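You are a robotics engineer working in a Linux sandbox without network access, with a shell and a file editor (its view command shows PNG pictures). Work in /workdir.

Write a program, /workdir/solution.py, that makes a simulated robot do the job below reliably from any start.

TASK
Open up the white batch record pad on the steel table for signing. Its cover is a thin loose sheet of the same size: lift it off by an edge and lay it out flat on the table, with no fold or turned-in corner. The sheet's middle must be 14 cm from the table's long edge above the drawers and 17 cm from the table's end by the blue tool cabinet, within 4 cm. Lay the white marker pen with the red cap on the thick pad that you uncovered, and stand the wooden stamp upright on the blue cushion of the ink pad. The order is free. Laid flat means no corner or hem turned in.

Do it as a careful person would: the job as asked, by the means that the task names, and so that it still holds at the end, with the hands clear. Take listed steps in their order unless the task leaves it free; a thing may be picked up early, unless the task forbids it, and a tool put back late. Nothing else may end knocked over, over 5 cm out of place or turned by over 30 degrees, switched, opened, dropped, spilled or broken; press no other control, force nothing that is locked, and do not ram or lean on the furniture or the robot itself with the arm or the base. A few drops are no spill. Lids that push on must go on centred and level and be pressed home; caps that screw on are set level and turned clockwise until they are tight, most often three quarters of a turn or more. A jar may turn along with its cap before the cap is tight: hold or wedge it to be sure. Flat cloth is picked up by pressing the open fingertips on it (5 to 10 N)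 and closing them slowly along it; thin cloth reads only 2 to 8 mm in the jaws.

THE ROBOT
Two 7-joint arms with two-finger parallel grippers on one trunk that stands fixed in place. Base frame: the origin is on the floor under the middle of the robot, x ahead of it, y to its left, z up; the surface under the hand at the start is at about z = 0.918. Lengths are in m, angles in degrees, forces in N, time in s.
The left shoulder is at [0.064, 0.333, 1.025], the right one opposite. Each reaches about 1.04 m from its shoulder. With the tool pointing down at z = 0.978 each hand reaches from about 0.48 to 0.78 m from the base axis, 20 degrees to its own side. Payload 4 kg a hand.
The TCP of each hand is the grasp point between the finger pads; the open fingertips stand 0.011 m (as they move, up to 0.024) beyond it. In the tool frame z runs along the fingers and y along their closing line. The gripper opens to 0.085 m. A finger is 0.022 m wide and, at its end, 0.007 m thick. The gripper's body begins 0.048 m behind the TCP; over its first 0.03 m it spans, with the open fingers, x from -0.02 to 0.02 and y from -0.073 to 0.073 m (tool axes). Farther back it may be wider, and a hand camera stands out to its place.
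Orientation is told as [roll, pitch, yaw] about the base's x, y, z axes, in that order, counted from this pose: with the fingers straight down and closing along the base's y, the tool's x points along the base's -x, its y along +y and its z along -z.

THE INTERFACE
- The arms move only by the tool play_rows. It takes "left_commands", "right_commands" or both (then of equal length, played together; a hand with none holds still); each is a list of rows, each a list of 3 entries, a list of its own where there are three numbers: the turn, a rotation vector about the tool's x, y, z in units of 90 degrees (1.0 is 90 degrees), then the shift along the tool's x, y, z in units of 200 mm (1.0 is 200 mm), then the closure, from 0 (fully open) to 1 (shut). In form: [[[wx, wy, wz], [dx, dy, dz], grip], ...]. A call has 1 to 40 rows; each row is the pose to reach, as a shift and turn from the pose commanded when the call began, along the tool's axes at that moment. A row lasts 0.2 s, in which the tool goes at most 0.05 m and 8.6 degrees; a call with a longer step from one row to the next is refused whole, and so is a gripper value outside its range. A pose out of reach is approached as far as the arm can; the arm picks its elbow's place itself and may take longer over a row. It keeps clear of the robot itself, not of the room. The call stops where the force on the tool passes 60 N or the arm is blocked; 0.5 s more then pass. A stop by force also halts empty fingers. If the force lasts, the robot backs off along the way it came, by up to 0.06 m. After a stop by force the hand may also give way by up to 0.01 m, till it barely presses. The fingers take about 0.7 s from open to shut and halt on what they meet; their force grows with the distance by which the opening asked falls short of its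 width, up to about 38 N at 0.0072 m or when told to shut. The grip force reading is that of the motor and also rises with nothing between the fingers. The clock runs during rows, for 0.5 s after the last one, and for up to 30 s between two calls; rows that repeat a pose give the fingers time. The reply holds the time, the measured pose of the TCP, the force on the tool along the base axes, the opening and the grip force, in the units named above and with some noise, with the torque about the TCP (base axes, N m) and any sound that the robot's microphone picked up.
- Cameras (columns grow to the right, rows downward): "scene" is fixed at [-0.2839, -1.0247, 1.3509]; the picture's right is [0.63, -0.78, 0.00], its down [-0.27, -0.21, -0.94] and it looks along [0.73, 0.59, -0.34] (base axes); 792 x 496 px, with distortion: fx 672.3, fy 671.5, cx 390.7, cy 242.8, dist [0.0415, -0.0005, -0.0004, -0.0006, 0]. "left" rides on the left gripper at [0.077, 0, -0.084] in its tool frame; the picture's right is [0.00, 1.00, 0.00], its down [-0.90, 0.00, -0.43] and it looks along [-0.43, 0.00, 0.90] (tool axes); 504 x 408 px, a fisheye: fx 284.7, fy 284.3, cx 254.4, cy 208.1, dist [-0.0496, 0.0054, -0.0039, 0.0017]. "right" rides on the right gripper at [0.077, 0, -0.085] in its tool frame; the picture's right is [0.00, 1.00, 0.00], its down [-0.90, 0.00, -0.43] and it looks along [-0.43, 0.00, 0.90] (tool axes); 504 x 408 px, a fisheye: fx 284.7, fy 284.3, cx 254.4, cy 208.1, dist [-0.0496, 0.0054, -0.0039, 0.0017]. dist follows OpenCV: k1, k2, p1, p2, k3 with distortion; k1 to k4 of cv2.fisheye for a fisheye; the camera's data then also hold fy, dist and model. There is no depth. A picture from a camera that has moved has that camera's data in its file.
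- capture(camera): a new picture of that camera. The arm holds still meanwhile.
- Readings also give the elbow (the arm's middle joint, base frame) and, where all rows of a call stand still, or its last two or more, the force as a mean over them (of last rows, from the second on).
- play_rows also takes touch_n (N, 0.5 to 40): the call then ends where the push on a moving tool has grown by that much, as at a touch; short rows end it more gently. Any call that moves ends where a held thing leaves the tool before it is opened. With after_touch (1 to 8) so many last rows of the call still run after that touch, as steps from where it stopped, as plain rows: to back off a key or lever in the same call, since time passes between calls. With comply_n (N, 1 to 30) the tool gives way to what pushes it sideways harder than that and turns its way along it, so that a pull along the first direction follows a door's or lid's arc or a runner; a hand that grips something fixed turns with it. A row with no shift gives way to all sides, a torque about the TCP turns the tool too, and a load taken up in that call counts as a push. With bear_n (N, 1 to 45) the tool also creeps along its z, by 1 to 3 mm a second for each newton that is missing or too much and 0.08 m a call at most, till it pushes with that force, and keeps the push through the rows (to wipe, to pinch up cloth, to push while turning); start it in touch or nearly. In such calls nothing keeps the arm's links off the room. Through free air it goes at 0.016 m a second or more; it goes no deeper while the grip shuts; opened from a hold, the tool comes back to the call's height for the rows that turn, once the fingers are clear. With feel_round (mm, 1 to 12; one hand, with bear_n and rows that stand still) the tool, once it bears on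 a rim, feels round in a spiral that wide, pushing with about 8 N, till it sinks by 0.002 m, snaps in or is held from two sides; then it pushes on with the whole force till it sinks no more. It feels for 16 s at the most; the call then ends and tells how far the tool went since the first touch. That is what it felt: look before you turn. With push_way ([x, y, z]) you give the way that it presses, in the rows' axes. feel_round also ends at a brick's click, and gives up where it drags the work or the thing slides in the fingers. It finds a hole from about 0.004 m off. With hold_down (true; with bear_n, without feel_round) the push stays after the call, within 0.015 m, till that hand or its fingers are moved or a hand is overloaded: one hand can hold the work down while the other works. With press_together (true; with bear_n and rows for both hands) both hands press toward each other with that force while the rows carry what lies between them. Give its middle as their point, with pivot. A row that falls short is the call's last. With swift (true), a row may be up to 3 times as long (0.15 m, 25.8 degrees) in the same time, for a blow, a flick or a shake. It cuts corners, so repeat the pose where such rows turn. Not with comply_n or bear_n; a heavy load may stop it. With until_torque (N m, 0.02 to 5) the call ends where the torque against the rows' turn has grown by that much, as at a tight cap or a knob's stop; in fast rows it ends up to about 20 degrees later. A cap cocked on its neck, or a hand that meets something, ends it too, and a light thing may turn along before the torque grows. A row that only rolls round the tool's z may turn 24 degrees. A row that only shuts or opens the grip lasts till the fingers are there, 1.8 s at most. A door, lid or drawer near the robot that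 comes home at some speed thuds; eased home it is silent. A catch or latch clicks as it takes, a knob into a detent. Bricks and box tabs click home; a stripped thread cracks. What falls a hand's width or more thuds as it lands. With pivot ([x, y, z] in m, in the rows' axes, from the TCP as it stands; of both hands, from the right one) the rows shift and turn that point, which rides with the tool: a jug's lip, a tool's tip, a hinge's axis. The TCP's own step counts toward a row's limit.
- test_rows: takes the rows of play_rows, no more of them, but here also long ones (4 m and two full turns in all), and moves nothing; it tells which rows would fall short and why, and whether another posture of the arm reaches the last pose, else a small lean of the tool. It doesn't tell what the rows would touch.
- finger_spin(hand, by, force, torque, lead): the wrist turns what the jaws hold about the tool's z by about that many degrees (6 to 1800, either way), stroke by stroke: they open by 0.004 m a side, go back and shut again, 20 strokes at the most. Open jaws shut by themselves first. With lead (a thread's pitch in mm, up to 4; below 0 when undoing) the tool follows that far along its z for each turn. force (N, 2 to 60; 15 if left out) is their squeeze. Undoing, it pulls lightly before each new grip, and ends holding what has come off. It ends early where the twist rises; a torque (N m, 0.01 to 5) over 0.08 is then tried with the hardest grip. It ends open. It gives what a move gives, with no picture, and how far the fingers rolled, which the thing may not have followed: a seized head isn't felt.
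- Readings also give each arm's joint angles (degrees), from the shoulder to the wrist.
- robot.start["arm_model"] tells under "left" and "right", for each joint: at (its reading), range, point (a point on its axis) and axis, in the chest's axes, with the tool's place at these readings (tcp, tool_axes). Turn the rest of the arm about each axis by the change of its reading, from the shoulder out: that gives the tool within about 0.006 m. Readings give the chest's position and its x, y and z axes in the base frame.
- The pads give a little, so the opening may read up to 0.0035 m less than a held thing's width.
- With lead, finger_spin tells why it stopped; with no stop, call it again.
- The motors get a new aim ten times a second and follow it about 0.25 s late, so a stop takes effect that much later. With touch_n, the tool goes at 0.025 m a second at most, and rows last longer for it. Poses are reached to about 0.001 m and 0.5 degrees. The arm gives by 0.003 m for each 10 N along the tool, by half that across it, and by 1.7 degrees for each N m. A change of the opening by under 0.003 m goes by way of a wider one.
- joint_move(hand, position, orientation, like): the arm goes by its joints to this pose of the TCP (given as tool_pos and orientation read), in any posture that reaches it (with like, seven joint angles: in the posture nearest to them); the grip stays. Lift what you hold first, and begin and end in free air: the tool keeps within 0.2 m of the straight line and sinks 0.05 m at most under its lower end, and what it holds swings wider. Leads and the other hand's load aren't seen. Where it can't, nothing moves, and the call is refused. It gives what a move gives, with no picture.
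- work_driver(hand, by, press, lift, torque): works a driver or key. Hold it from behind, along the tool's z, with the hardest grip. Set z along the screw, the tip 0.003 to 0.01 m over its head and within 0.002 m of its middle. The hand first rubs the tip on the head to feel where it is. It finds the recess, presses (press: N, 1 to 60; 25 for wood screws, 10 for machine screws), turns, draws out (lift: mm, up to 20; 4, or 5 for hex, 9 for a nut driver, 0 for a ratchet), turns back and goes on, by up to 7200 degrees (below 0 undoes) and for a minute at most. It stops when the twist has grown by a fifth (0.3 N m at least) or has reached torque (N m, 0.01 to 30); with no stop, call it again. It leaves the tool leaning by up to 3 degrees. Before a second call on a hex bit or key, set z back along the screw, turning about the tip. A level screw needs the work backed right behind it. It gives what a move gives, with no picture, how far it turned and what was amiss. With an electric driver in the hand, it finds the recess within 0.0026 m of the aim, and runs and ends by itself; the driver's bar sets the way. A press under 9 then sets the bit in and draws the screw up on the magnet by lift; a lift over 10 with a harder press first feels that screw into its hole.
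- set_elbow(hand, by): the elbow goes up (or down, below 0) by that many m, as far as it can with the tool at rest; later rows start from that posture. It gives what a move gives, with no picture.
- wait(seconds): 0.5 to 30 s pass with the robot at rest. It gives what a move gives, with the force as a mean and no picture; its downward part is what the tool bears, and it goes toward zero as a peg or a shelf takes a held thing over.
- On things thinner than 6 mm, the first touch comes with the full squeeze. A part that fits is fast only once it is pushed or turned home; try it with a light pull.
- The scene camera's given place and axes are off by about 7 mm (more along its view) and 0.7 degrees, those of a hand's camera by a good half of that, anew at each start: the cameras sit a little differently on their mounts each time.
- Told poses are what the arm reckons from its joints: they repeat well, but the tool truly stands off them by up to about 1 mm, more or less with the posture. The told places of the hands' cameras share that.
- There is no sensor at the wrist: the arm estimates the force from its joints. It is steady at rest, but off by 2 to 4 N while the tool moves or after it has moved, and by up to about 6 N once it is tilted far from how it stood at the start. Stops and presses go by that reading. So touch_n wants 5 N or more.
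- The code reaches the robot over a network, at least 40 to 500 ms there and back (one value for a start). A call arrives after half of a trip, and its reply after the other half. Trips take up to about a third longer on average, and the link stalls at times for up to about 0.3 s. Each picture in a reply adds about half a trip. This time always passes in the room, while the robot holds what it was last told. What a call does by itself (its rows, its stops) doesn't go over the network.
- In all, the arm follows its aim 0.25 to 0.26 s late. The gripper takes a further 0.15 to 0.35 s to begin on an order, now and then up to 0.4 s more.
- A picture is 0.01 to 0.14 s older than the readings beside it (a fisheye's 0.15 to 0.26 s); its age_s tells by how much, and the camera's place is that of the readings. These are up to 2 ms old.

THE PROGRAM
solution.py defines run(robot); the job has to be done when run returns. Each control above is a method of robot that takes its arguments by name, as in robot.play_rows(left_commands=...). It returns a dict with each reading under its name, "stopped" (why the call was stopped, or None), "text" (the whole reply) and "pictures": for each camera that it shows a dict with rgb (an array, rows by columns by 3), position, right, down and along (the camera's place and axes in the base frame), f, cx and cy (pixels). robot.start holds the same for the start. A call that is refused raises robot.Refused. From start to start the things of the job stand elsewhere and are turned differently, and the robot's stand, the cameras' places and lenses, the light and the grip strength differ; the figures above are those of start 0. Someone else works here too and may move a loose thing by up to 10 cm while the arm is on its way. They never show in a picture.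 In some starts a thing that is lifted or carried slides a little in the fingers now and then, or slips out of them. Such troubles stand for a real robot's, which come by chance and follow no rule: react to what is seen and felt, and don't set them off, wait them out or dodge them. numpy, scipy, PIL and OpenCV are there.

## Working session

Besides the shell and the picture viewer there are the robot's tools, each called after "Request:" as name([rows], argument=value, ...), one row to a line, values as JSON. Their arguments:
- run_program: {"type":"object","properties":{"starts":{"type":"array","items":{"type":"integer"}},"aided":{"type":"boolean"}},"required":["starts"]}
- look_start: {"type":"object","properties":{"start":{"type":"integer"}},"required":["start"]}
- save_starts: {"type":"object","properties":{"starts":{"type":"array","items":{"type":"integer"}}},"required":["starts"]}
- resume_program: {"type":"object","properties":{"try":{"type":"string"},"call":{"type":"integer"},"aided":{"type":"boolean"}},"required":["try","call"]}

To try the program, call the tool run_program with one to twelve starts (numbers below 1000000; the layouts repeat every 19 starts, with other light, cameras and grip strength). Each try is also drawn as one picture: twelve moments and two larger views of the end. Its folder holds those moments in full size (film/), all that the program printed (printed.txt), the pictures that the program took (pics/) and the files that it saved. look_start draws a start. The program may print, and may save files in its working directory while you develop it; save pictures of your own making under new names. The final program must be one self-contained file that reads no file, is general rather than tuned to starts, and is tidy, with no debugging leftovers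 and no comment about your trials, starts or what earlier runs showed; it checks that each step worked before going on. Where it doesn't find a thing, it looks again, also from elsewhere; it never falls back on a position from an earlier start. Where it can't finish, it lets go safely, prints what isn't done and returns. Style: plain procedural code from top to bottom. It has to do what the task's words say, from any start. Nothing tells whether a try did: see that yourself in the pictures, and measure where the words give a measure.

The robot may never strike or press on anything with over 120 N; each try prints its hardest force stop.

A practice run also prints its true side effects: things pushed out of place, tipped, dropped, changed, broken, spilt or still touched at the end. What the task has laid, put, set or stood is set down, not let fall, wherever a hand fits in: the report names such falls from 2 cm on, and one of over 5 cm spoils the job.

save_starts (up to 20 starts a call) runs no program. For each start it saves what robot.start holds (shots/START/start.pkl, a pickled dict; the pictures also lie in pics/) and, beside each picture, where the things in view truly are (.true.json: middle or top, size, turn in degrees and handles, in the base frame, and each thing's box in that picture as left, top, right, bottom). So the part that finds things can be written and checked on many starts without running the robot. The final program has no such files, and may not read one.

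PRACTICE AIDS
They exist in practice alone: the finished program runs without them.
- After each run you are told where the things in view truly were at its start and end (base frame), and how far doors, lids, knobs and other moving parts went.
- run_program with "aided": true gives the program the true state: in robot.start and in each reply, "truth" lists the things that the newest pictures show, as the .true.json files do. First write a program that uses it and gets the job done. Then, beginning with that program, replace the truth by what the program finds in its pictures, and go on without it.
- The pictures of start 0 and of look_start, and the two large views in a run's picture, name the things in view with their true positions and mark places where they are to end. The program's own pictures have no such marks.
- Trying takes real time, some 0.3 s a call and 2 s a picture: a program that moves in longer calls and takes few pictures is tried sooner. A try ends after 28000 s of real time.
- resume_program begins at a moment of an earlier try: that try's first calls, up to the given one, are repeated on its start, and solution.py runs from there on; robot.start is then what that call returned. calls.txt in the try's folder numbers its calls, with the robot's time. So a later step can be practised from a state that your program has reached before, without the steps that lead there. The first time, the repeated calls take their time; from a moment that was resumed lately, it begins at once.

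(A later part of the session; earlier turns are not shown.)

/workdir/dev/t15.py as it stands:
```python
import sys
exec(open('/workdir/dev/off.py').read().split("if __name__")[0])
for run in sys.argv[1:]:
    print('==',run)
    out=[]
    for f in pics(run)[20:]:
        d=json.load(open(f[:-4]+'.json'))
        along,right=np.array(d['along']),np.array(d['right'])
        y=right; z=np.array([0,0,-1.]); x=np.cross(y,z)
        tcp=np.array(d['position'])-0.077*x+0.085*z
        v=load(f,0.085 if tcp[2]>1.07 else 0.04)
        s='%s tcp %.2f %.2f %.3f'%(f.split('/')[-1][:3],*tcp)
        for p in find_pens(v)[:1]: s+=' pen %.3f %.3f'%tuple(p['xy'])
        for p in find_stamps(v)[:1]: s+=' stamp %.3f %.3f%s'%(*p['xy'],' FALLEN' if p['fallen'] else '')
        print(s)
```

View /workdir/runs/055_start303/film.png

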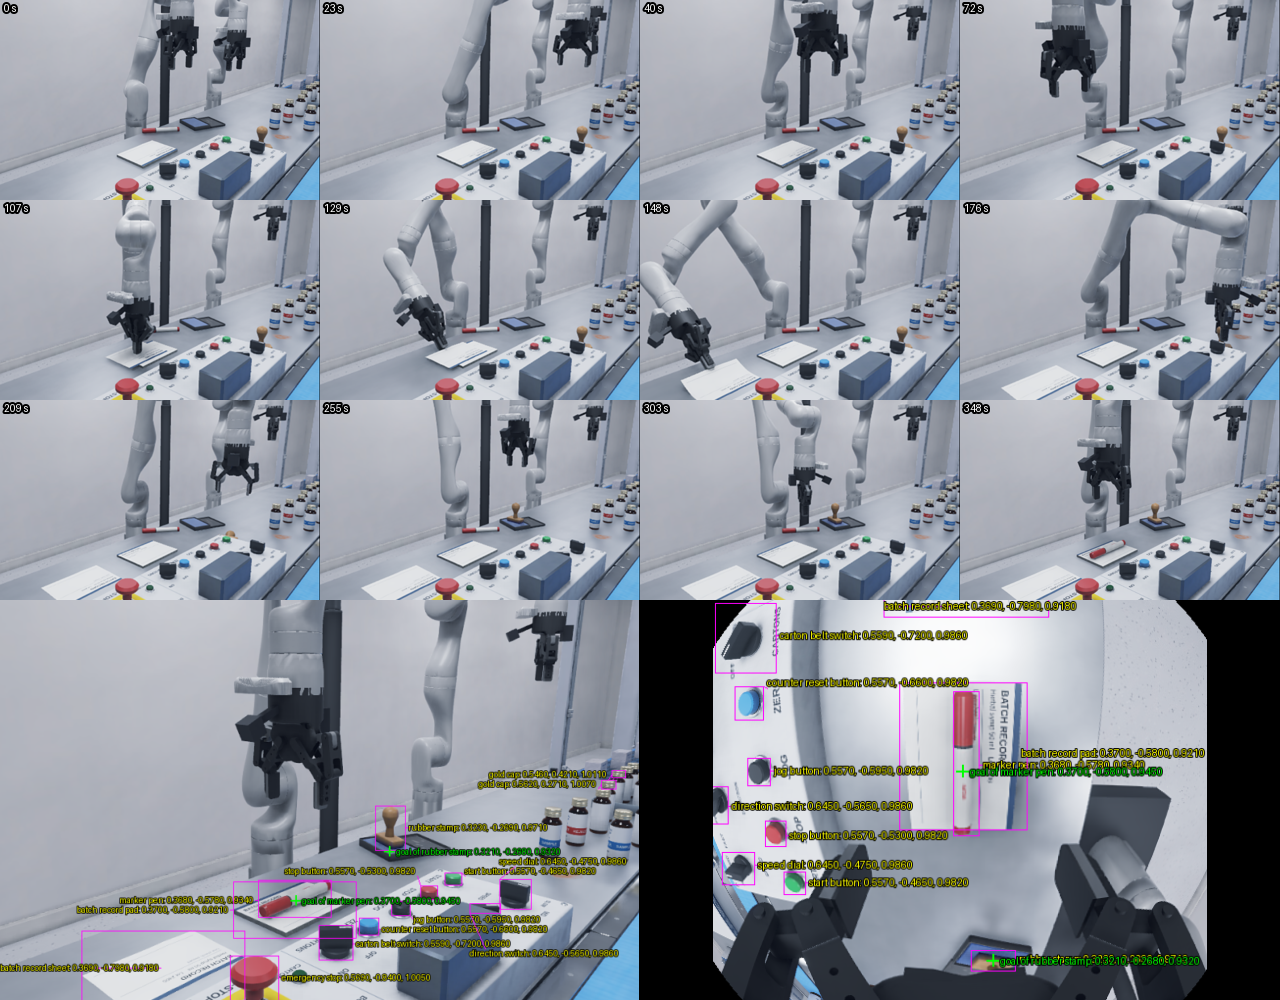

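```bash
cd /workdir; cmp solution.py dev/final_055.py && echo same
```

```text
same
```

Request:
run_program(starts=[310,311,312,313,314,315,316,317,318])

```text
start 310: the program ran to its end; ended at 214 s after 111 calls; force stops 0; side effects: none; picture: runs/056_start310/film.png
truly, at the start (base frame, m): batch record sheet middle [0.42, -0.58, 0.925], its own corners [[0.368, -0.506, 0.925], [0.368, -0.654, 0.925], [0.473, -0.654, 0.925], [0.473, -0.506, 0.925]], 100% lying open; steel table top [0.52, -0.07, 0.918], turned 0.0 degrees; marker pen middle [0.334, -0.356, 0.927], turned 71.0 degrees; batch record pad middle [0.42, -0.58, 0.921], turned 90.0 degrees; rubber stamp middle [0.593, -0.175, 0.957], turned -13.0 degrees; ink pad top [0.355, -0.043, 0.932], turned -155.0 degrees; ink pad middle [0.37, -0.076, 0.926], turned -155.0 degrees; gold cap middle [0.61, -0.09, 1.007], turned -103.0 degrees; gold cap middle [0.621, 0.03, 1.007], turned -75.0 degrees; sample bottle middle [0.61, -0.09, 0.964], turned -103.0 degrees; reject bottle middle [0.621, 0.03, 0.964], turned -75.0 degrees; gold cap middle [0.63, 0.159, 1.007], turned -99.0 degrees; gold cap middle [0.709, -0.021, 1.007], turned -75.0 degrees; start button middle [0.607, -0.465, 0.982], slid to -0.0 (shut 0.0, open 0.004); stop button middle [0.607, -0.53, 0.982], slid to -0.0 (shut 0.0, open 0.004); white bottle middle [0.63, 0.159, 0.964], turned -99.0 degrees
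truly, at the end (base frame, m): batch record sheet middle [0.425, -0.796, 0.918], its own corners [[0.373, -0.722, 0.918], [0.371, -0.87, 0.918], [0.476, -0.871, 0.918], [0.478, -0.723, 0.918]], 100% lying open; steel table top [0.52, -0.07, 0.918], turned 0.0 degrees; marker pen middle [0.422, -0.583, 0.934], turned 90.0 degrees; batch record pad middle [0.419, -0.58, 0.921], turned 90.0 degrees; rubber stamp middle [0.353, -0.039, 0.971], turned 26.0 degrees; ink pad top [0.355, -0.043, 0.932], turned -155.0 degrees; jog button middle [0.607, -0.595, 0.982], slid to -0.0 (shut 0.0, open 0.004); stop button middle [0.607, -0.53, 0.982], slid to -0.0 (shut 0.0, open 0.004); counter reset button middle [0.607, -0.66, 0.982], slid to -0.0 (shut 0.0, open 0.004); start button middle [0.607, -0.465, 0.982], slid to -0.0 (shut 0.0, open 0.004); carton belt switch middle [0.609, -0.72, 0.986], turned to 0.0 degrees (shut 0.0, open 90.0); direction switch middle [0.695, -0.565, 0.986], turned to 0.0 degrees (shut 0.0, open 90.0); speed dial middle [0.695, -0.475, 0.986], turned to 45.0 degrees (shut 0.0, open 90.0); emergency stop middle [0.619, -0.84, 1.005], slid to 0.0 (shut 0.0, open 0.008); right table drawer middle [0.432, -0.5, 0.761], slid to 0.0 (shut 0.0, open 0.3); gold cap middle [0.596, 0.421, 1.011], turned -89.0 degrees
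truly, parts that move: start button slides from 0 (shut) to 4 (open) mm: -0 at the start, -0 to -0 on the way, -0 at the end; stop button slides from 0 (shut) to 4 (open) mm: -0 at the start, -0 to -0 on the way, -0 at the end; jog button slides from 0 (shut) to 4 (open) mm: -0 at the start, -0 to -0 on the way, -0 at the end; speed dial turns from 0 (shut) to 90 (open) degrees: 45 at the start, 45 to 45 on the way, 45 at the end; direction switch turns from 0 (shut) to 90 (open) degrees: 0 at the start, 0 to 0 on the way, 0 at the end; counter reset button slides from 0 (shut) to 4 (open) mm: -0 at the start, -0 to -0 on the way, -0 at the end; carton belt switch turns from 0 (shut) to 90 (open) degrees: 0 at the start, 0 to 0 on the way, 0 at the end; emergency stop slides from 0 (shut) to 8 (open) mm: 0 at the start, 0 to 0 on the way, 0 at the end
Done: the cover lies flat in its place
Done: the stamp stands on the cushion
Done: the marker lies on the open pad

start 311: the program ran to its end; ended at 219 s after 130 calls; force stops 0; side effects: none; picture: runs/056_start311/film.png
truly, at the start (base frame, m): batch record sheet middle [0.37, -0.58, 0.925], its own corners [[0.318, -0.506, 0.925], [0.318, -0.654, 0.925], [0.423, -0.654, 0.925], [0.423, -0.506, 0.925]], 100% lying open; steel table top [0.47, -0.07, 0.918], turned 0.0 degrees; marker pen middle [0.439, -0.314, 0.927], turned 132.0 degrees; batch record pad middle [0.37, -0.58, 0.921], turned 90.0 degrees; rubber stamp middle [0.412, -0.124, 0.957], turned -29.0 degrees; ink pad top [0.28, -0.216, 0.932], turned -16.0 degrees; gold cap middle [0.56, -0.09, 1.007], turned -103.0 degrees; gold cap middle [0.571, 0.03, 1.007], turned -75.0 degrees; start button middle [0.557, -0.465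, 0.982], slid to -0.0 (shut 0.0, open 0.004); sample bottle middle [0.56, -0.09, 0.964], turned -103.0 degrees; stop button middle [0.557, -0.53, 0.982], slid to -0.0 (shut 0.0, open 0.004); ink pad middle [0.29, -0.181, 0.926], turned -16.0 degrees; reject bottle middle [0.571, 0.03, 0.964], turned -75.0 degrees; jog button middle [0.557, -0.595, 0.982], slid to -0.0 (shut 0.0, open 0.004); gold cap middle [0.659, -0.021, 1.007], turned -75.0 degrees; speed dial middle [0.645, -0.475, 0.986], turned to 45.0 degrees (shut 0.0, open 90.0)
truly, at the end (base frame, m): batch record sheet middle [0.372, -0.798, 0.918], its own corners [[0.321, -0.723, 0.918], [0.318, -0.871, 0.918], [0.423, -0.873, 0.918], [0.426, -0.725, 0.918]], 100% lying open; steel table top [0.47, -0.07, 0.918], turned 0.0 degrees; marker pen middle [0.371, -0.583, 0.934], turned 90.0 degrees; batch record pad middle [0.37, -0.58, 0.921], turned 90.0 degrees; rubber stamp middle [0.281, -0.217, 0.971], turned -15.0 degrees; ink pad top [0.28, -0.216, 0.932], turned -16.0 degrees; jog button middle [0.557, -0.595, 0.982], slid to -0.0 (shut 0.0, open 0.004); stop button middle [0.557, -0.53, 0.982], slid to -0.0 (shut 0.0, open 0.004); counter reset button middle [0.557, -0.66, 0.982], slid to -0.0 (shut 0.0, open 0.004); start button middle [0.557, -0.465, 0.982], slid to -0.0 (shut 0.0, open 0.004); carton belt switch middle [0.559, -0.72, 0.986], turned to 0.0 degrees (shut 0.0, open 90.0); direction switch middle [0.645, -0.565, 0.986], turned to 0.0 degrees (shut 0.0, open 90.0); gold cap middle [0.562, 0.271, 1.007], turned -114.0 degrees; speed dial middle [0.645, -0.475, 0.986], turned to 45.0 degrees (shut 0.0, open 90.0); gold cap middle [0.546, 0.421, 1.011], turned -89.0 degrees; right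 table drawer middle [0.382, -0.5, 0.761], slid to 0.0 (shut 0.0, open 0.3)
truly, parts that move: start button slides from 0 (shut) to 4 (open) mm: -0 at the start, -0 to -0 on the way, -0 at the end; stop button slides from 0 (shut) to 4 (open) mm: -0 at the start, -0 to -0 on the way, -0 at the end; jog button slides from 0 (shut) to 4 (open) mm: -0 at the start, -0 to -0 on the way, -0 at the end; speed dial turns from 0 (shut) to 90 (open) degrees: 45 at the start, 45 to 45 on the way, 45 at the end; counter reset button slides from 0 (shut) to 4 (open) mm: -0 at the start, -0 to -0 on the way, -0 at the end; direction switch turns from 0 (shut) to 90 (open) degrees: 0 at the start, 0 to 0 on the way, 0 at the end; carton belt switch turns from 0 (shut) to 90 (open) degrees: 0 at the start, 0 to 0 on the way, 0 at the end; emergency stop slides from 0 (shut) to 8 (open) mm: 0 at the start, 0 to 0 on the way, 0 at the end
Done: the cover lies flat in its place
Done: the stamp stands on the cushion
Done: the marker lies on the open pad

start 312: the program ran to its end; ended at 260 s after 142 calls; force stops 0; side effects: none; picture: runs/056_start312/film.png
truly, at the start (base frame, m): batch record sheet middle [0.42, -0.58, 0.925], its own corners [[0.368, -0.506, 0.925], [0.368, -0.654, 0.925], [0.473, -0.654, 0.925], [0.473, -0.506, 0.925]], 100% lying open; steel table top [0.52, -0.07, 0.918], turned 0.0 degrees; marker pen middle [0.573, -0.383, 0.927], turned -144.0 degrees; batch record pad middle [0.42, -0.58, 0.921], turned 90.0 degrees; rubber stamp middle [0.484, -0.238, 0.957], turned -74.0 degrees; ink pad top [0.428, -0.031, 0.932], turned -154.0 degrees; ink pad middle [0.444, -0.064, 0.926], turned -154.0 degrees; gold cap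 middle [0.61, -0.09, 1.007], turned -103.0 degrees; gold cap middle [0.621, 0.03, 1.007], turned -75.0 degrees; sample bottle middle [0.61, -0.09, 0.964], turned -103.0 degrees; reject bottle middle [0.621, 0.03, 0.964], turned -75.0 degrees; start button middle [0.607, -0.465, 0.982], slid to -0.0 (shut 0.0, open 0.004); stop button middle [0.607, -0.53, 0.982], slid to -0.0 (shut 0.0, open 0.004); gold cap middle [0.709, -0.021, 1.007], turned -75.0 degrees; gold cap middle [0.63, 0.159, 1.007], turned -99.0 degrees; jog button middle [0.607, -0.595, 0.982], slid to -0.0 (shut 0.0, open 0.004)
truly, at the end (base frame, m): batch record sheet middle [0.426, -0.795, 0.918], its own corners [[0.374, -0.721, 0.918], [0.372, -0.869, 0.918], [0.477, -0.87, 0.918], [0.479, -0.722, 0.918]], 100% lying open; steel table top [0.52, -0.07, 0.918], turned 0.0 degrees; marker pen middle [0.42, -0.585, 0.934], turned -90.0 degrees; batch record pad middle [0.42, -0.58, 0.921], turned 90.0 degrees; rubber stamp middle [0.431, -0.031, 0.971], turned -153.0 degrees; ink pad top [0.428, -0.031, 0.932], turned -154.0 degrees; jog button middle [0.607, -0.595, 0.982], slid to -0.0 (shut 0.0, open 0.004); stop button middle [0.607, -0.53, 0.982], slid to -0.0 (shut 0.0, open 0.004); counter reset button middle [0.607, -0.66, 0.982], slid to -0.0 (shut 0.0, open 0.004); start button middle [0.607, -0.465, 0.982], slid to -0.0 (shut 0.0, open 0.004); carton belt switch middle [0.609, -0.72, 0.986], turned to 0.0 degrees (shut 0.0, open 90.0); direction switch middle [0.695, -0.565, 0.986], turned to 0.0 degrees (shut 0.0, open 90.0); speed dial middle [0.695, -0.475, 0.986], turned to 45.0 degrees (shut 0.0, open 90.0); gold cap middle [0.612, 0.271, 1.007], turned -114.0 degrees; emergency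 stop middle [0.619, -0.84, 1.005], slid to 0.0 (shut 0.0, open 0.008); right table drawer middle [0.432, -0.5, 0.761], slid to 0.0 (shut 0.0, open 0.3)
truly, parts that move: start button slides from 0 (shut) to 4 (open) mm: -0 at the start, -0 to -0 on the way, -0 at the end; stop button slides from 0 (shut) to 4 (open) mm: -0 at the start, -0 to -0 on the way, -0 at the end; jog button slides from 0 (shut) to 4 (open) mm: -0 at the start, -0 to -0 on the way, -0 at the end; speed dial turns from 0 (shut) to 90 (open) degrees: 45 at the start, 45 to 45 on the way, 45 at the end; direction switch turns from 0 (shut) to 90 (open) degrees: 0 at the start, 0 to 0 on the way, 0 at the end; counter reset button slides from 0 (shut) to 4 (open) mm: -0 at the start, -0 to -0 on the way, -0 at the end; carton belt switch turns from 0 (shut) to 90 (open) degrees: 0 at the start, 0 to 0 on the way, 0 at the end; emergency stop slides from 0 (shut) to 8 (open) mm: 0 at the start, 0 to 0 on the way, 0 at the end
Done: the cover lies flat in its place
Done: the stamp stands on the cushion
Done: the marker lies on the open pad

start 313: the program ran to its end; ended at 247 s after 134 calls; force stops 0; side effects: none; picture: runs/056_start313/film.png
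truly, at the start (base frame, m): batch record sheet middle [0.42, -0.58, 0.925], its own corners [[0.368, -0.506, 0.925], [0.368, -0.654, 0.925], [0.473, -0.654, 0.925], [0.473, -0.506, 0.925]], 100% lying open; steel table top [0.52, -0.07, 0.918], turned 0.0 degrees; marker pen middle [0.366, -0.351, 0.927], turned 89.0 degrees; batch record pad middle [0.42, -0.58, 0.921], turned 90.0 degrees; rubber stamp middle [0.651, -0.35, 0.957], turned 46.0 degrees; ink pad top [0.433, -0.134, 0.932], turned -78.0 degrees; ink pad middle [0.468, -0.126, 0.926], turned -78.0 degrees; gold cap middle [0.61, -0.09, 1.007], turned -103.0 degrees; gold cap middle [0.621, 0.03, 1.007], turned -75.0 degrees; sample bottle middle [0.61, -0.09, 0.964], turned -103.0 degrees; reject bottle middle [0.621, 0.03, 0.964], turned -75.0 degrees; gold cap middle [0.63, 0.159, 1.007], turned -99.0 degrees; gold cap middle [0.709, -0.021, 1.007], turned -75.0 degrees; start button middle [0.607, -0.465, 0.982], slid to -0.0 (shut 0.0, open 0.004); stop button middle [0.607, -0.53, 0.982], slid to -0.0 (shut 0.0, open 0.004); white bottle middle [0.63, 0.159, 0.964], turned -99.0 degrees
truly, at the end (base frame, m): batch record sheet middle [0.42, -0.799, 0.918], its own corners [[0.37, -0.723, 0.918], [0.366, -0.871, 0.918], [0.471, -0.874, 0.918], [0.474, -0.726, 0.918]], 100% lying open; steel table top [0.52, -0.07, 0.918], turned 0.0 degrees; marker pen middle [0.424, -0.583, 0.934], turned 90.0 degrees; batch record pad middle [0.42, -0.58, 0.921], turned 90.0 degrees; rubber stamp middle [0.434, -0.131, 0.971], turned 103.0 degrees; ink pad top [0.433, -0.134, 0.932], turned -78.0 degrees; jog button middle [0.607, -0.595, 0.982], slid to -0.0 (shut 0.0, open 0.004); stop button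 middle [0.607, -0.53, 0.982], slid to -0.0 (shut 0.0, open 0.004); counter reset button middle [0.607, -0.66, 0.982], slid to -0.0 (shut 0.0, open 0.004); start button middle [0.607, -0.465, 0.982], slid to -0.0 (shut 0.0, open 0.004); carton belt switch middle [0.609, -0.72, 0.986], turned to 0.0 degrees (shut 0.0, open 90.0); direction switch middle [0.695, -0.565, 0.986], turned to 0.0 degrees (shut 0.0, open 90.0); speed dial middle [0.695, -0.475, 0.986], turned to 45.0 degrees (shut 0.0, open 90.0); gold cap middle [0.612, 0.271, 1.007], turned -114.0 degrees; emergency stop middle [0.619, -0.84, 1.005], slid to 0.0 (shut 0.0, open 0.008); right table drawer middle [0.432, -0.5, 0.761], slid to 0.0 (shut 0.0, open 0.3)
truly, parts that move: start button slides from 0 (shut) to 4 (open) mm: -0 at the start, -0 to -0 on the way, -0 at the end; stop button slides from 0 (shut) to 4 (open) mm: -0 at the start, -0 to -0 on the way, -0 at the end; speed dial turns from 0 (shut) to 90 (open) degrees: 45 at the start, 45 to 45 on the way, 45 at the end; jog button slides from 0 (shut) to 4 (open) mm: -0 at the start, -0 to -0 on the way, -0 at the end; direction switch turns from 0 (shut) to 90 (open) degrees: 0 at the start, 0 to 0 on the way, 0 at the end; counter reset button slides from 0 (shut) to 4 (open) mm: -0 at the start, -0 to -0 on the way, -0 at the end; carton belt switch turns from 0 (shut) to 90 (open) degrees: 0 at the start, 0 to 0 on the way, 0 at the end; emergency stop slides from 0 (shut) to 8 (open) mm: 0 at the start, 0 to 0 on the way, 0 at the end
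Done: the cover lies flat in its place
Done: the stamp stands on the cushion
Done: the marker lies on the open pad

start 314: the program ran to its end; ended at 211 s after 112 calls; force stops 0; side effects: none; picture: runs/056_start314/film.png
truly, at the start (base frame, m): batch record sheet middle [0.42, -0.53, 0.925], its own corners [[0.368, -0.456, 0.925], [0.368, -0.604, 0.925], [0.473, -0.604, 0.925], [0.473, -0.456, 0.925]], 100% lying open; steel table top [0.52, -0.02, 0.918], turned 0.0 degrees; marker pen middle [0.315, -0.35, 0.927], turned 86.0 degrees; batch record pad middle [0.42, -0.53, 0.921], turned 90.0 degrees; rubber stamp middle [0.377, -0.281, 0.957], turned -153.0 degrees; ink pad top [0.481, -0.142, 0.932], turned -6.0 degrees; gold cap middle [0.61, -0.04, 1.007], turned -103.0 degrees; gold cap middle [0.621, 0.08, 1.007], turned -75.0 degrees; sample bottle middle [0.61, -0.04, 0.964], turned -103.0 degrees; ink pad middle [0.485, -0.106, 0.926], turned -6.0 degrees; reject bottle middle [0.621, 0.08, 0.964], turned -75.0 degrees; gold cap middle [0.709, 0.029, 1.007], turned -75.0 degrees; start button middle [0.607, -0.415, 0.982], slid to -0.0 (shut 0.0, open 0.004); stop button middle [0.607, -0.48, 0.982], slid to -0.0 (shut 0.0, open 0.004); sample bottle middle [0.709, 0.029, 0.964], turned -75.0 degrees; gold cap middle [0.63, 0.209, 1.007], turned -99.0 degrees
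truly, at the end (base frame, m): batch record sheet middle [0.422, -0.749, 0.918], its own corners [[0.37, -0.674, 0.918], [0.368, -0.822, 0.918], [0.473, -0.823, 0.918], [0.475, -0.675, 0.918]], 100% lying open; steel table top [0.52, -0.02, 0.918], turned 0.0 degrees; marker pen middle [0.422, -0.532, 0.934], turned 90.0 degrees; batch record pad middle [0.42, -0.53, 0.921], turned 90.0 degrees; rubber stamp middle [0.483, -0.141, 0.971], turned 170.0 degrees; ink pad top [0.481, -0.142, 0.932], turned -6.0 degrees; jog button middle [0.607, -0.545, 0.982], slid to -0.0 (shut 0.0, open 0.004); stop button middle [0.607, -0.48, 0.982], slid to -0.0 (shut 0.0, open 0.004); counter reset button middle [0.607, -0.61, 0.982], slid to -0.0 (shut 0.0, open 0.004); start button middle [0.607, -0.415, 0.982], slid to -0.0 (shut 0.0, open 0.004); carton belt switch middle [0.609, -0.67, 0.986], turned to 0.0 degrees (shut 0.0, open 90.0); direction switch middle [0.695, -0.515, 0.986], turned to 0.0 degrees (shut 0.0, open 90.0); speed dial middle [0.695, -0.425, 0.986], turned to 45.0 degrees (shut 0.0, open 90.0); emergency stop middle [0.619, -0.79, 1.005], slid to 0.0 (shut 0.0, open 0.008); gold cap middle [0.612, 0.321, 1.007], turned -114.0 degrees; right table drawer middle [0.432, -0.45, 0.761], slid to 0.0 (shut 0.0, open 0.3)
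truly, parts that move: start button slides from 0 (shut) to 4 (open) mm: -0 at the start, -0 to -0 on the way, -0 at the end; stop button slides from 0 (shut) to 4 (open) mm: -0 at the start, -0 to -0 on the way, -0 at the end; jog button slides from 0 (shut) to 4 (open) mm: -0 at the start, -0 to -0 on the way, -0 at the end; counter reset button slides from 0 (shut) to 4 (open) mm: -0 at the start, -0 to -0 on the way, -0 at the end; speed dial turns from 0 (shut) to 90 (open) degrees: 45 at the start, 45 to 45 on the way, 45 at the end; direction switch turns from 0 (shut) to 90 (open) degrees: 0 at the start, 0 to 0 on the way, 0 at the end; carton belt switch turns from 0 (shut) to 90 (open) degrees: 0 at the start, 0 to 0 on the way, 0 at the end; emergency stop slides from 0 (shut) to 8 (open) mm: 0 at the start, 0 to 0 on the way, 0 at the end
Done: the cover lies flat in its place
Done: the stamp stands on the cushion
Done: the marker lies on the open pad

start 315: the program ran to its end; ended at 211 s after 112 calls; force stops 0; side effects: none; picture: runs/056_start315/film.png
truly, at the start (base frame, m): batch record sheet middle [0.42, -0.53, 0.925], its own corners [[0.368, -0.456, 0.925], [0.368, -0.604, 0.925], [0.473, -0.604, 0.925], [0.473, -0.456, 0.925]], 100% lying open; steel table top [0.52, -0.02, 0.918], turned 0.0 degrees; marker pen middle [0.443, -0.343, 0.927], turned -154.0 degrees; batch record pad middle [0.42, -0.53, 0.921], turned 90.0 degrees; rubber stamp middle [0.656, -0.314, 0.957], turned -108.0 degrees; ink pad top [0.509, -0.211, 0.932], turned 48.0 degrees; gold cap middle [0.61, -0.04, 1.007], turned -103.0 degrees; sample bottle middle [0.61, -0.04, 0.964], turned -103.0 degrees; ink pad middle [0.482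, -0.187, 0.926], turned 48.0 degrees; gold cap middle [0.621, 0.08, 1.007], turned -75.0 degrees; stop button middle [0.607, -0.48, 0.982], slid to -0.0 (shut 0.0, open 0.004); start button middle [0.607, -0.415, 0.982], slid to -0.0 (shut 0.0, open 0.004); jog button middle [0.607, -0.545, 0.982], slid to -0.0 (shut 0.0, open 0.004); reject bottle middle [0.621, 0.08, 0.964], turned -75.0 degrees; counter reset button middle [0.607, -0.61, 0.982], slid to -0.0 (shut 0.0, open 0.004); gold cap middle [0.709, 0.029, 1.007], turned -75.0 degrees
truly, at the end (base frame, m): batch record sheet middle [0.421, -0.746, 0.918], its own corners [[0.37, -0.671, 0.918], [0.367, -0.819, 0.918], [0.472, -0.821, 0.918], [0.475, -0.673, 0.918]], 100% lying open; steel table top [0.52, -0.02, 0.918], turned 0.0 degrees; marker pen middle [0.418, -0.526, 0.934], turned -91.0 degrees; batch record pad middle [0.42, -0.53, 0.921], turned 90.0 degrees; rubber stamp middle [0.509, -0.211, 0.971], turned -132.0 degrees; ink pad top [0.509, -0.211, 0.932], turned 48.0 degrees; jog button middle [0.607, -0.545, 0.982], slid to -0.0 (shut 0.0, open 0.004); stop button middle [0.607, -0.48, 0.982], slid to -0.0 (shut 0.0, open 0.004); counter reset button middle [0.607, -0.61, 0.982], slid to -0.0 (shut 0.0, open 0.004); start button middle [0.607, -0.415, 0.982], slid to -0.0 (shut 0.0, open 0.004); carton belt switch middle [0.609, -0.67, 0.986], turned to 0.0 degrees (shut 0.0, open 90.0); direction switch middle [0.695, -0.515, 0.986], turned to 0.0 degrees (shut 0.0, open 90.0); speed dial middle [0.695, -0.425, 0.986], turned to 45.0 degrees (shut 0.0, open 90.0); gold cap middle [0.612, 0.321, 1.007], turned -114.0 degrees; right table drawer middle [0.432, -0.45, 0.761], slid to 0.0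 (shut 0.0, open 0.3); emergency stop middle [0.619, -0.79, 1.005], slid to 0.0 (shut 0.0, open 0.008)
truly, parts that move: stop button slides from 0 (shut) to 4 (open) mm: -0 at the start, -0 to -0 on the way, -0 at the end; start button slides from 0 (shut) to 4 (open) mm: -0 at the start, -0 to -0 on the way, -0 at the end; jog button slides from 0 (shut) to 4 (open) mm: -0 at the start, -0 to -0 on the way, -0 at the end; counter reset button slides from 0 (shut) to 4 (open) mm: -0 at the start, -0 to -0 on the way, -0 at the end; carton belt switch turns from 0 (shut) to 90 (open) degrees: 0 at the start, 0 to 0 on the way, 0 at the end; direction switch turns from 0 (shut) to 90 (open) degrees: 0 at the start, 0 to 0 on the way, 0 at the end; speed dial turns from 0 (shut) to 90 (open) degrees: 45 at the start, 45 to 45 on the way, 45 at the end; emergency stop slides from 0 (shut) to 8 (open) mm: 0 at the start, 0 to 0 on the way, 0 at the end
Done: the cover lies flat in its place
Done: the stamp stands on the cushion
Done: the marker lies on the open pad

start 316: the program ran to its end; ended at 235 s after 130 calls; force stops 0; side effects: none; picture: runs/056_start316/film.png
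truly, at the start (base frame, m): batch record sheet middle [0.37, -0.58, 0.925], its own corners [[0.318, -0.506, 0.925], [0.318, -0.654, 0.925], [0.423, -0.654, 0.925], [0.423, -0.506, 0.925]], 100% lying open; steel table top [0.47, -0.07, 0.918], turned 0.0 degrees; marker pen middle [0.43, -0.36, 0.927], turned -85.0 degrees; batch record pad middle [0.37, -0.58, 0.921], turned 90.0 degrees; rubber stamp middle [0.346, -0.331, 0.957], turned 34.0 degrees; ink pad top [0.343, -0.036, 0.932], turned 83.0 degrees; ink pad middle [0.307, -0.031, 0.926], turned 83.0 degrees; gold cap middle [0.56, -0.09, 1.007], turned -103.0 degrees; start button middle [0.557, -0.465, 0.982], slid to -0.0 (shut 0.0, open 0.004); gold cap middle [0.571, 0.03, 1.007], turned -75.0 degrees; stop button middle [0.557, -0.53, 0.982], slid to -0.0 (shut 0.0, open 0.004); sample bottle middle [0.56, -0.09, 0.964], turned -103.0 degrees; jog button middle [0.557, -0.595, 0.982], slid to -0.0 (shut 0.0, open 0.004); reject bottle middle [0.571, 0.03, 0.964], turned -75.0 degrees; counter reset button middle [0.557, -0.66, 0.982], slid to -0.0 (shut 0.0, open 0.004); gold cap middle [0.659, -0.021, 1.007], turned -75.0 degrees
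truly, at the end (base frame, m): batch record sheet middle [0.37, -0.801, 0.919], its own corners [[0.318, -0.726, 0.918], [0.317, -0.874, 0.918], [0.422, -0.875, 0.918], [0.423, -0.727, 0.918]], 100% lying open; steel table top [0.47, -0.07, 0.918], turned 0.0 degrees; marker pen middle [0.369, -0.583, 0.934], turned -90.0 degrees; batch record pad middle [0.37, -0.58, 0.921], turned 90.0 degrees; rubber stamp middle [0.343, -0.036, 0.971], turned 83.0 degrees; ink pad top [0.343, -0.036, 0.932], turned 83.0 degrees; jog button middle [0.557, -0.595, 0.982], slid to -0.0 (shut 0.0, open 0.004); stop button middle [0.557, -0.53, 0.982], slid to -0.0 (shut 0.0, open 0.004); counter reset button middle [0.557, -0.66, 0.982], slid to -0.0 (shut 0.0, open 0.004); start button middle [0.557, -0.465, 0.982], slid to -0.0 (shut 0.0, open 0.004); carton belt switch middle [0.559, -0.72, 0.986], turned to 0.0 degrees (shut 0.0, open 90.0); direction switch middle [0.645, -0.565, 0.986], turned to 0.0 degrees (shut 0.0, open 90.0); gold cap middle [0.562, 0.271, 1.007], turned -114.0 degrees; speed dial middle [0.645, -0.475, 0.986], turned to 45.0 degrees (shut 0.0, open 90.0); gold cap middle [0.546, 0.421, 1.011], turned -89.0 degrees; right table drawer middle [0.382, -0.5, 0.761], slid to 0.0 (shut 0.0, open 0.3)
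truly, parts that move: start button slides from 0 (shut) to 4 (open) mm: -0 at the start, -0 to -0 on the way, -0 at the end; stop button slides from 0 (shut) to 4 (open) mm: -0 at the start, -0 to -0 on the way, -0 at the end; jog button slides from 0 (shut) to 4 (open) mm: -0 at the start, -0 to -0 on the way, -0 at the end; counter reset button slides from 0 (shut) to 4 (open) mm: -0 at the start, -0 to -0 on the way, -0 at the end; speed dial turns from 0 (shut) to 90 (open) degrees: 45 at the start, 45 to 45 on the way, 45 at the end; direction switch turns from 0 (shut) to 90 (open) degrees: 0 at the start, 0 to 0 on the way, 0 at the end; carton belt switch turns from 0 (shut) to 90 (open) degrees: 0 at the start, 0 to 0 on the way, 0 at the end; emergency stop slides from 0 (shut) to 8 (open) mm: 0 at the start, 0 to 0 on the way, 0 at the end
Done: the cover lies flat in its place
Done: the stamp stands on the cushion
Done: the marker lies on the open pad

start 317: the program ran to its end; ended at 230 s after 130 calls; force stops 0; side effects: none; picture: runs/056_start317/film.png
truly, at the start (base frame, m): batch record sheet middle [0.42, -0.63, 0.925], its own corners [[0.368, -0.556, 0.925], [0.368, -0.704, 0.925], [0.473, -0.704, 0.925], [0.473, -0.556, 0.925]], 100% lying open; steel table top [0.52, -0.12, 0.918], turned 0.0 degrees; marker pen middle [0.368, -0.445, 0.927], turned 136.0 degrees; batch record pad middle [0.42, -0.63, 0.921], turned 90.0 degrees; rubber stamp middle [0.626, -0.335, 0.957], turned 4.0 degrees; ink pad top [0.381, -0.182, 0.932], turned -113.0 degrees; start button middle [0.607, -0.515, 0.982], slid to -0.0 (shut 0.0, open 0.004); stop button middle [0.607, -0.58, 0.982], slid to -0.0 (shut 0.0, open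 0.004); jog button middle [0.607, -0.645, 0.982], slid to -0.0 (shut 0.0, open 0.004); gold cap middle [0.621, -0.02, 1.007], turned -75.0 degrees; speed dial middle [0.695, -0.525, 0.986], turned to 45.0 degrees (shut 0.0, open 90.0); ink pad middle [0.414, -0.196, 0.926], turned -113.0 degrees; gold cap middle [0.61, -0.14, 1.007], turned -103.0 degrees; gold cap middle [0.63, 0.109, 1.007], turned -99.0 degrees; reject bottle middle [0.621, -0.02, 0.964], turned -75.0 degrees; direction switch middle [0.695, -0.615, 0.986], turned to 0.0 degrees (shut 0.0, open 90.0)
truly, at the end (base frame, m): batch record sheet middle [0.423, -0.852, 0.918], its own corners [[0.372, -0.777, 0.918], [0.37, -0.925, 0.918], [0.475, -0.926, 0.918], [0.477, -0.778, 0.918]], 100% lying open; steel table top [0.52, -0.12, 0.918], turned 0.0 degrees; marker pen middle [0.421, -0.634, 0.934], turned 90.0 degrees; batch record pad middle [0.42, -0.63, 0.921], turned 90.0 degrees; rubber stamp middle [0.375, -0.18, 0.971], turned 65.0 degrees; ink pad top [0.381, -0.182, 0.932], turned -113.0 degrees; jog button middle [0.607, -0.645, 0.982], slid to -0.0 (shut 0.0, open 0.004); stop button middle [0.607, -0.58, 0.982], slid to -0.0 (shut 0.0, open 0.004); counter reset button middle [0.607, -0.71, 0.982], slid to -0.0 (shut 0.0, open 0.004); start button middle [0.607, -0.515, 0.982], slid to -0.0 (shut 0.0, open 0.004); carton belt switch middle [0.609, -0.77, 0.986], turned to 0.0 degrees (shut 0.0, open 90.0); direction switch middle [0.695, -0.615, 0.986], turned to 0.0 degrees (shut 0.0, open 90.0); speed dial middle [0.695, -0.525, 0.986], turned to 45.0 degrees (shut 0.0, open 90.0); gold cap middle [0.596, 0.371, 1.011], turned -89.0 degrees; emergency stop middle [0.619, -0.89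, 1.005], slid to 0.0 (shut 0.0, open 0.008); right table drawer middle [0.432, -0.55, 0.761], slid to 0.0 (shut 0.0, open 0.3)
truly, parts that move: start button slides from 0 (shut) to 4 (open) mm: -0 at the start, -0 to -0 on the way, -0 at the end; stop button slides from 0 (shut) to 4 (open) mm: -0 at the start, -0 to -0 on the way, -0 at the end; jog button slides from 0 (shut) to 4 (open) mm: -0 at the start, -0 to -0 on the way, -0 at the end; speed dial turns from 0 (shut) to 90 (open) degrees: 45 at the start, 45 to 45 on the way, 45 at the end; direction switch turns from 0 (shut) to 90 (open) degrees: 0 at the start, 0 to 0 on the way, 0 at the end; counter reset button slides from 0 (shut) to 4 (open) mm: -0 at the start, -0 to -0 on the way, -0 at the end; carton belt switch turns from 0 (shut) to 90 (open) degrees: 0 at the start, 0 to 0 on the way, 0 at the end; emergency stop slides from 0 (shut) to 8 (open) mm: 0 at the start, 0 to 0 on the way, 0 at the end
Done: the cover lies flat in its place
Done: the stamp stands on the cushion
Done: the marker lies on the open pad

start 318: the program ran to its end; ended at 203 s after 111 calls; force stops 0; side effects: none; picture: runs/056_start318/film.png
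truly, at the start (base frame, m): batch record sheet middle [0.47, -0.58, 0.925], its own corners [[0.418, -0.506, 0.925], [0.418, -0.654, 0.925], [0.523, -0.654, 0.925], [0.523, -0.506, 0.925]], 100% lying open; steel table top [0.57, -0.07, 0.918], turned 0.0 degrees; marker pen middle [0.63, -0.25, 0.927], turned -6.0 degrees; batch record pad middle [0.47, -0.58, 0.921], turned 90.0 degrees; rubber stamp middle [0.477, -0.457, 0.957], turned -43.0 degrees; ink pad top [0.436, -0.27, 0.932], turned 43.0 degrees; ink pad middle [0.411, -0.244, 0.926], turned 43.0 degrees; gold cap middle [0.66, -0.09, 1.007], turned -103.0 degrees; gold cap middle [0.671, 0.03, 1.007], turned -75.0 degrees; sample bottle middle [0.66, -0.09, 0.964], turned -103.0 degrees; start button middle [0.657, -0.465, 0.982], slid to -0.0 (shut 0.0, open 0.004); reject bottle middle [0.671, 0.03, 0.964], turned -75.0 degrees; stop button middle [0.657, -0.53, 0.982], slid to -0.0 (shut 0.0, open 0.004); gold cap middle [0.68, 0.159, 1.007], turned -99.0 degrees; jog button middle [0.657, -0.595, 0.982], slid to -0.0 (shut 0.0, open 0.004); gold cap middle [0.759, -0.021, 1.007], turned -75.0 degrees
truly, at the end (base frame, m): batch record sheet middle [0.472, -0.799, 0.918], its own corners [[0.421, -0.724, 0.918], [0.417, -0.872, 0.918], [0.522, -0.874, 0.918], [0.526, -0.727, 0.918]], 100% lying open; steel table top [0.57, -0.07, 0.918], turned 0.0 degrees; marker pen middle [0.468, -0.581, 0.934], turned -91.0 degrees; batch record pad middle [0.47, -0.58, 0.921], turned 90.0 degrees; rubber stamp middle [0.438, -0.27, 0.971], turned 43.0 degrees; ink pad top [0.436, -0.27, 0.932], turned 43.0 degrees; jog button middle [0.657, -0.595, 0.982], slid to -0.0 (shut 0.0, open 0.004); stop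 button middle [0.657, -0.53, 0.982], slid to -0.0 (shut 0.0, open 0.004); counter reset button middle [0.657, -0.66, 0.982], slid to -0.0 (shut 0.0, open 0.004); start button middle [0.657, -0.465, 0.982], slid to -0.0 (shut 0.0, open 0.004); carton belt switch middle [0.659, -0.72, 0.986], turned to 0.0 degrees (shut 0.0, open 90.0); direction switch middle [0.745, -0.565, 0.986], turned to 0.0 degrees (shut 0.0, open 90.0); speed dial middle [0.745, -0.475, 0.986], turned to 45.0 degrees (shut 0.0, open 90.0); right table drawer middle [0.482, -0.5, 0.761], slid to 0.0 (shut 0.0, open 0.3); emergency stop middle [0.669, -0.84, 1.005], slid to 0.0 (shut 0.0, open 0.008); ink pad middle [0.411, -0.244, 0.926], turned 43.0 degrees
truly, parts that move: start button slides from 0 (shut) to 4 (open) mm: -0 at the start, -0 to -0 on the way, -0 at the end; stop button slides from 0 (shut) to 4 (open) mm: -0 at the start, -0 to -0 on the way, -0 at the end; jog button slides from 0 (shut) to 4 (open) mm: -0 at the start, -0 to -0 on the way, -0 at the end; speed dial turns from 0 (shut) to 90 (open) degrees: 45 at the start, 45 to 45 on the way, 45 at the end; direction switch turns from 0 (shut) to 90 (open) degrees: 0 at the start, 0 to 0 on the way, 0 at the end; counter reset button slides from 0 (shut) to 4 (open) mm: -0 at the start, -0 to -0 on the way, -0 at the end; carton belt switch turns from 0 (shut) to 90 (open) degrees: 0 at the start, 0 to 0 on the way, 0 at the end; emergency stop slides from 0 (shut) to 8 (open) mm: 0 at the start, 0 to 0 on the way, 0 at the end
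Done: the cover lies flat in its place
Done: the stamp stands on the cushion
Done: the marker lies on the open pad
```

```bash
cd /workdir; cmp solution.py dev/final_055.py && cmp solution.py runs/056_start318/solution.py && echo "solution.py is the tested final"; for s in 311 312 313 316 317; do python3 dev/t15.py 056_start$s > /tmp/o$s.txt & done; wait; for s in 311 312 313 316 317; do sed -n '1p;5,$p' /tmp/o$s.txt; done
```

```text
solution.py is the tested final
== 056_start311
083 tcp 0.37 -0.80 1.088
086 tcp 0.28 -0.22 1.088 stamp 0.414 -0.127
089 tcp 0.41 -0.13 1.088 pen 0.437 -0.323 stamp 0.411 -0.128
091 tcp 0.41 -0.13 1.042 stamp 0.411 -0.128
098 tcp 0.28 -0.22 1.009 stamp 0.269 -0.215
105 tcp 0.28 -0.22 1.088 stamp 0.274 -0.220
108 tcp 0.37 -0.58 1.087
111 tcp 0.44 -0.32 1.088 pen 0.436 -0.318 stamp 0.263 -0.209
113 tcp 0.44 -0.32 1.007 pen 0.436 -0.317
124 tcp 0.37 -0.58 1.088
127 tcp 0.44 -0.32 1.088 pen 0.489 -0.351 stamp 0.262 -0.210
129 tcp 0.37 -0.58 1.087
133 tcp 0.49 -0.35 1.088 pen 0.488 -0.350
135 tcp 0.49 -0.35 1.008 pen 0.487 -0.347
142 tcp 0.37 -0.58 0.975
149 tcp 0.37 -0.58 1.087 pen 0.366 -0.580
151 tcp 0.37 -0.80 1.088
154 tcp 0.28 -0.22 1.086 stamp 0.274 -0.221
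156 tcp 0.37 -0.58 1.086 pen 0.366 -0.579
== 056_start312
083 tcp 0.43 -0.80 1.087
086 tcp 0.43 -0.03 1.090 stamp 0.487 -0.238
089 tcp 0.49 -0.24 1.088 stamp 0.483 -0.236
091 tcp 0.49 -0.24 1.043 stamp 0.482 -0.237
099 tcp 0.43 -0.03 1.009 stamp 0.423 -0.035
106 tcp 0.43 -0.03 1.089 stamp 0.428 -0.032
108 tcp 0.42 -0.58 1.090
112 tcp 0.60 -0.36 1.088 pen 0.575 -0.382
114 tcp 0.60 -0.37 1.008 pen 0.614 -0.356
118 tcp 0.42 -0.58 1.088
121 tcp 0.62 -0.35 1.087 pen 0.645 -0.336
124 tcp 0.42 -0.58 1.088
127 tcp 0.64 -0.34 1.087 pen 0.645 -0.336
129 tcp 0.64 -0.34 1.008 pen 0.643 -0.336
139 tcp 0.42 -0.58 1.087 pen 0.485 -0.425
142 tcp 0.46 -0.48 1.088 pen 0.484 -0.424
144 tcp 0.42 -0.58 1.088 pen 0.485 -0.424
148 tcp 0.48 -0.43 1.088 pen 0.483 -0.428
150 tcp 0.48 -0.42 1.007 pen 0.484 -0.427
157 tcp 0.42 -0.58 0.973
163 tcp 0.42 -0.58 1.088 pen 0.424 -0.584
166 tcp 0.43 -0.80 1.087
168 tcp 0.43 -0.03 1.088 stamp 0.429 -0.031
170 tcp 0.42 -0.58 1.088 pen 0.424 -0.584
== 056_start313
080 tcp 0.41 -0.61 1.089
089 tcp 0.41 -0.61 0.967
092 tcp 0.41 -0.61 1.088
111 tcp 0.42 -0.80 1.087
113 tcp 0.43 -0.13 1.087
117 tcp 0.65 -0.35 1.089 stamp 0.657 -0.350
119 tcp 0.65 -0.35 1.044 stamp 0.656 -0.350
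126 tcp 0.44 -0.13 1.010 stamp 0.440 -0.149
133 tcp 0.44 -0.13 1.088 stamp 0.431 -0.129
136 tcp 0.42 -0.58 1.086
139 tcp 0.37 -0.35 1.087 pen 0.362 -0.351 stamp 0.428 -0.119 FALLEN
141 tcp 0.37 -0.35 1.007 pen 0.362 -0.350
148 tcp 0.42 -0.58 0.973
155 tcp 0.42 -0.58 1.087 pen 0.420 -0.582
157 tcp 0.42 -0.80 1.087 pen 0.421 -0.580
159 tcp 0.43 -0.13 1.087 stamp 0.431 -0.129
162 tcp 0.42 -0.58 1.086 pen 0.420 -0.582
== 056_start316
084 tcp 0.37 -0.80 1.087
087 tcp 0.34 -0.03 1.088
090 tcp 0.35 -0.33 1.087 pen 0.429 -0.358 stamp 0.343 -0.327
093 tcp 0.34 -0.33 1.044 pen 0.429 -0.358 stamp 0.342 -0.327
100 tcp 0.34 -0.03 1.009 stamp 0.335 -0.067
108 tcp 0.34 -0.03 1.088 stamp 0.348 -0.028
110 tcp 0.37 -0.58 1.085
114 tcp 0.43 -0.36 1.089 pen 0.434 -0.356
116 tcp 0.43 -0.35 1.006 pen 0.434 -0.355
125 tcp 0.37 -0.58 1.087 pen 0.368 -0.410
128 tcp 0.43 -0.36 1.087 pen 0.366 -0.416
131 tcp 0.37 -0.58 1.089 pen 0.367 -0.410
134 tcp 0.36 -0.42 1.088 pen 0.367 -0.415
136 tcp 0.36 -0.41 1.007 pen 0.367 -0.414
143 tcp 0.37 -0.58 0.973
150 tcp 0.37 -0.58 1.087 pen 0.374 -0.578
152 tcp 0.37 -0.80 1.089
155 tcp 0.34 -0.03 1.089 stamp 0.348 -0.028
157 tcp 0.37 -0.58 1.084 pen 0.374 -0.578
== 056_start317
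084 tcp 0.42 -0.85 1.088
087 tcp 0.38 -0.18 1.089 stamp 0.639 -0.335 FALLEN
090 tcp 0.62 -0.34 1.088 stamp 0.625 -0.331
093 tcp 0.62 -0.34 1.042 stamp 0.625 -0.331
100 tcp 0.38 -0.19 1.010 stamp 0.371 -0.194
108 tcp 0.38 -0.19 1.087 stamp 0.380 -0.180
110 tcp 0.41 -0.63 1.086 pen 0.370 -0.449
113 tcp 0.37 -0.45 1.087 pen 0.369 -0.443
116 tcp 0.36 -0.45 1.007 pen 0.368 -0.443
125 tcp 0.42 -0.63 1.086 pen 0.443 -0.477
128 tcp 0.36 -0.45 1.088 pen 0.442 -0.471
130 tcp 0.42 -0.63 1.087 pen 0.443 -0.477
134 tcp 0.44 -0.48 1.088 pen 0.443 -0.471
136 tcp 0.44 -0.48 1.007 pen 0.442 -0.472
143 tcp 0.42 -0.63 0.972
150 tcp 0.42 -0.63 1.087 pen 0.424 -0.633
152 tcp 0.42 -0.85 1.086
154 tcp 0.38 -0.18 1.086 stamp 0.380 -0.180
157 tcp 0.42 -0.63 1.087 pen 0.424 -0.633
```

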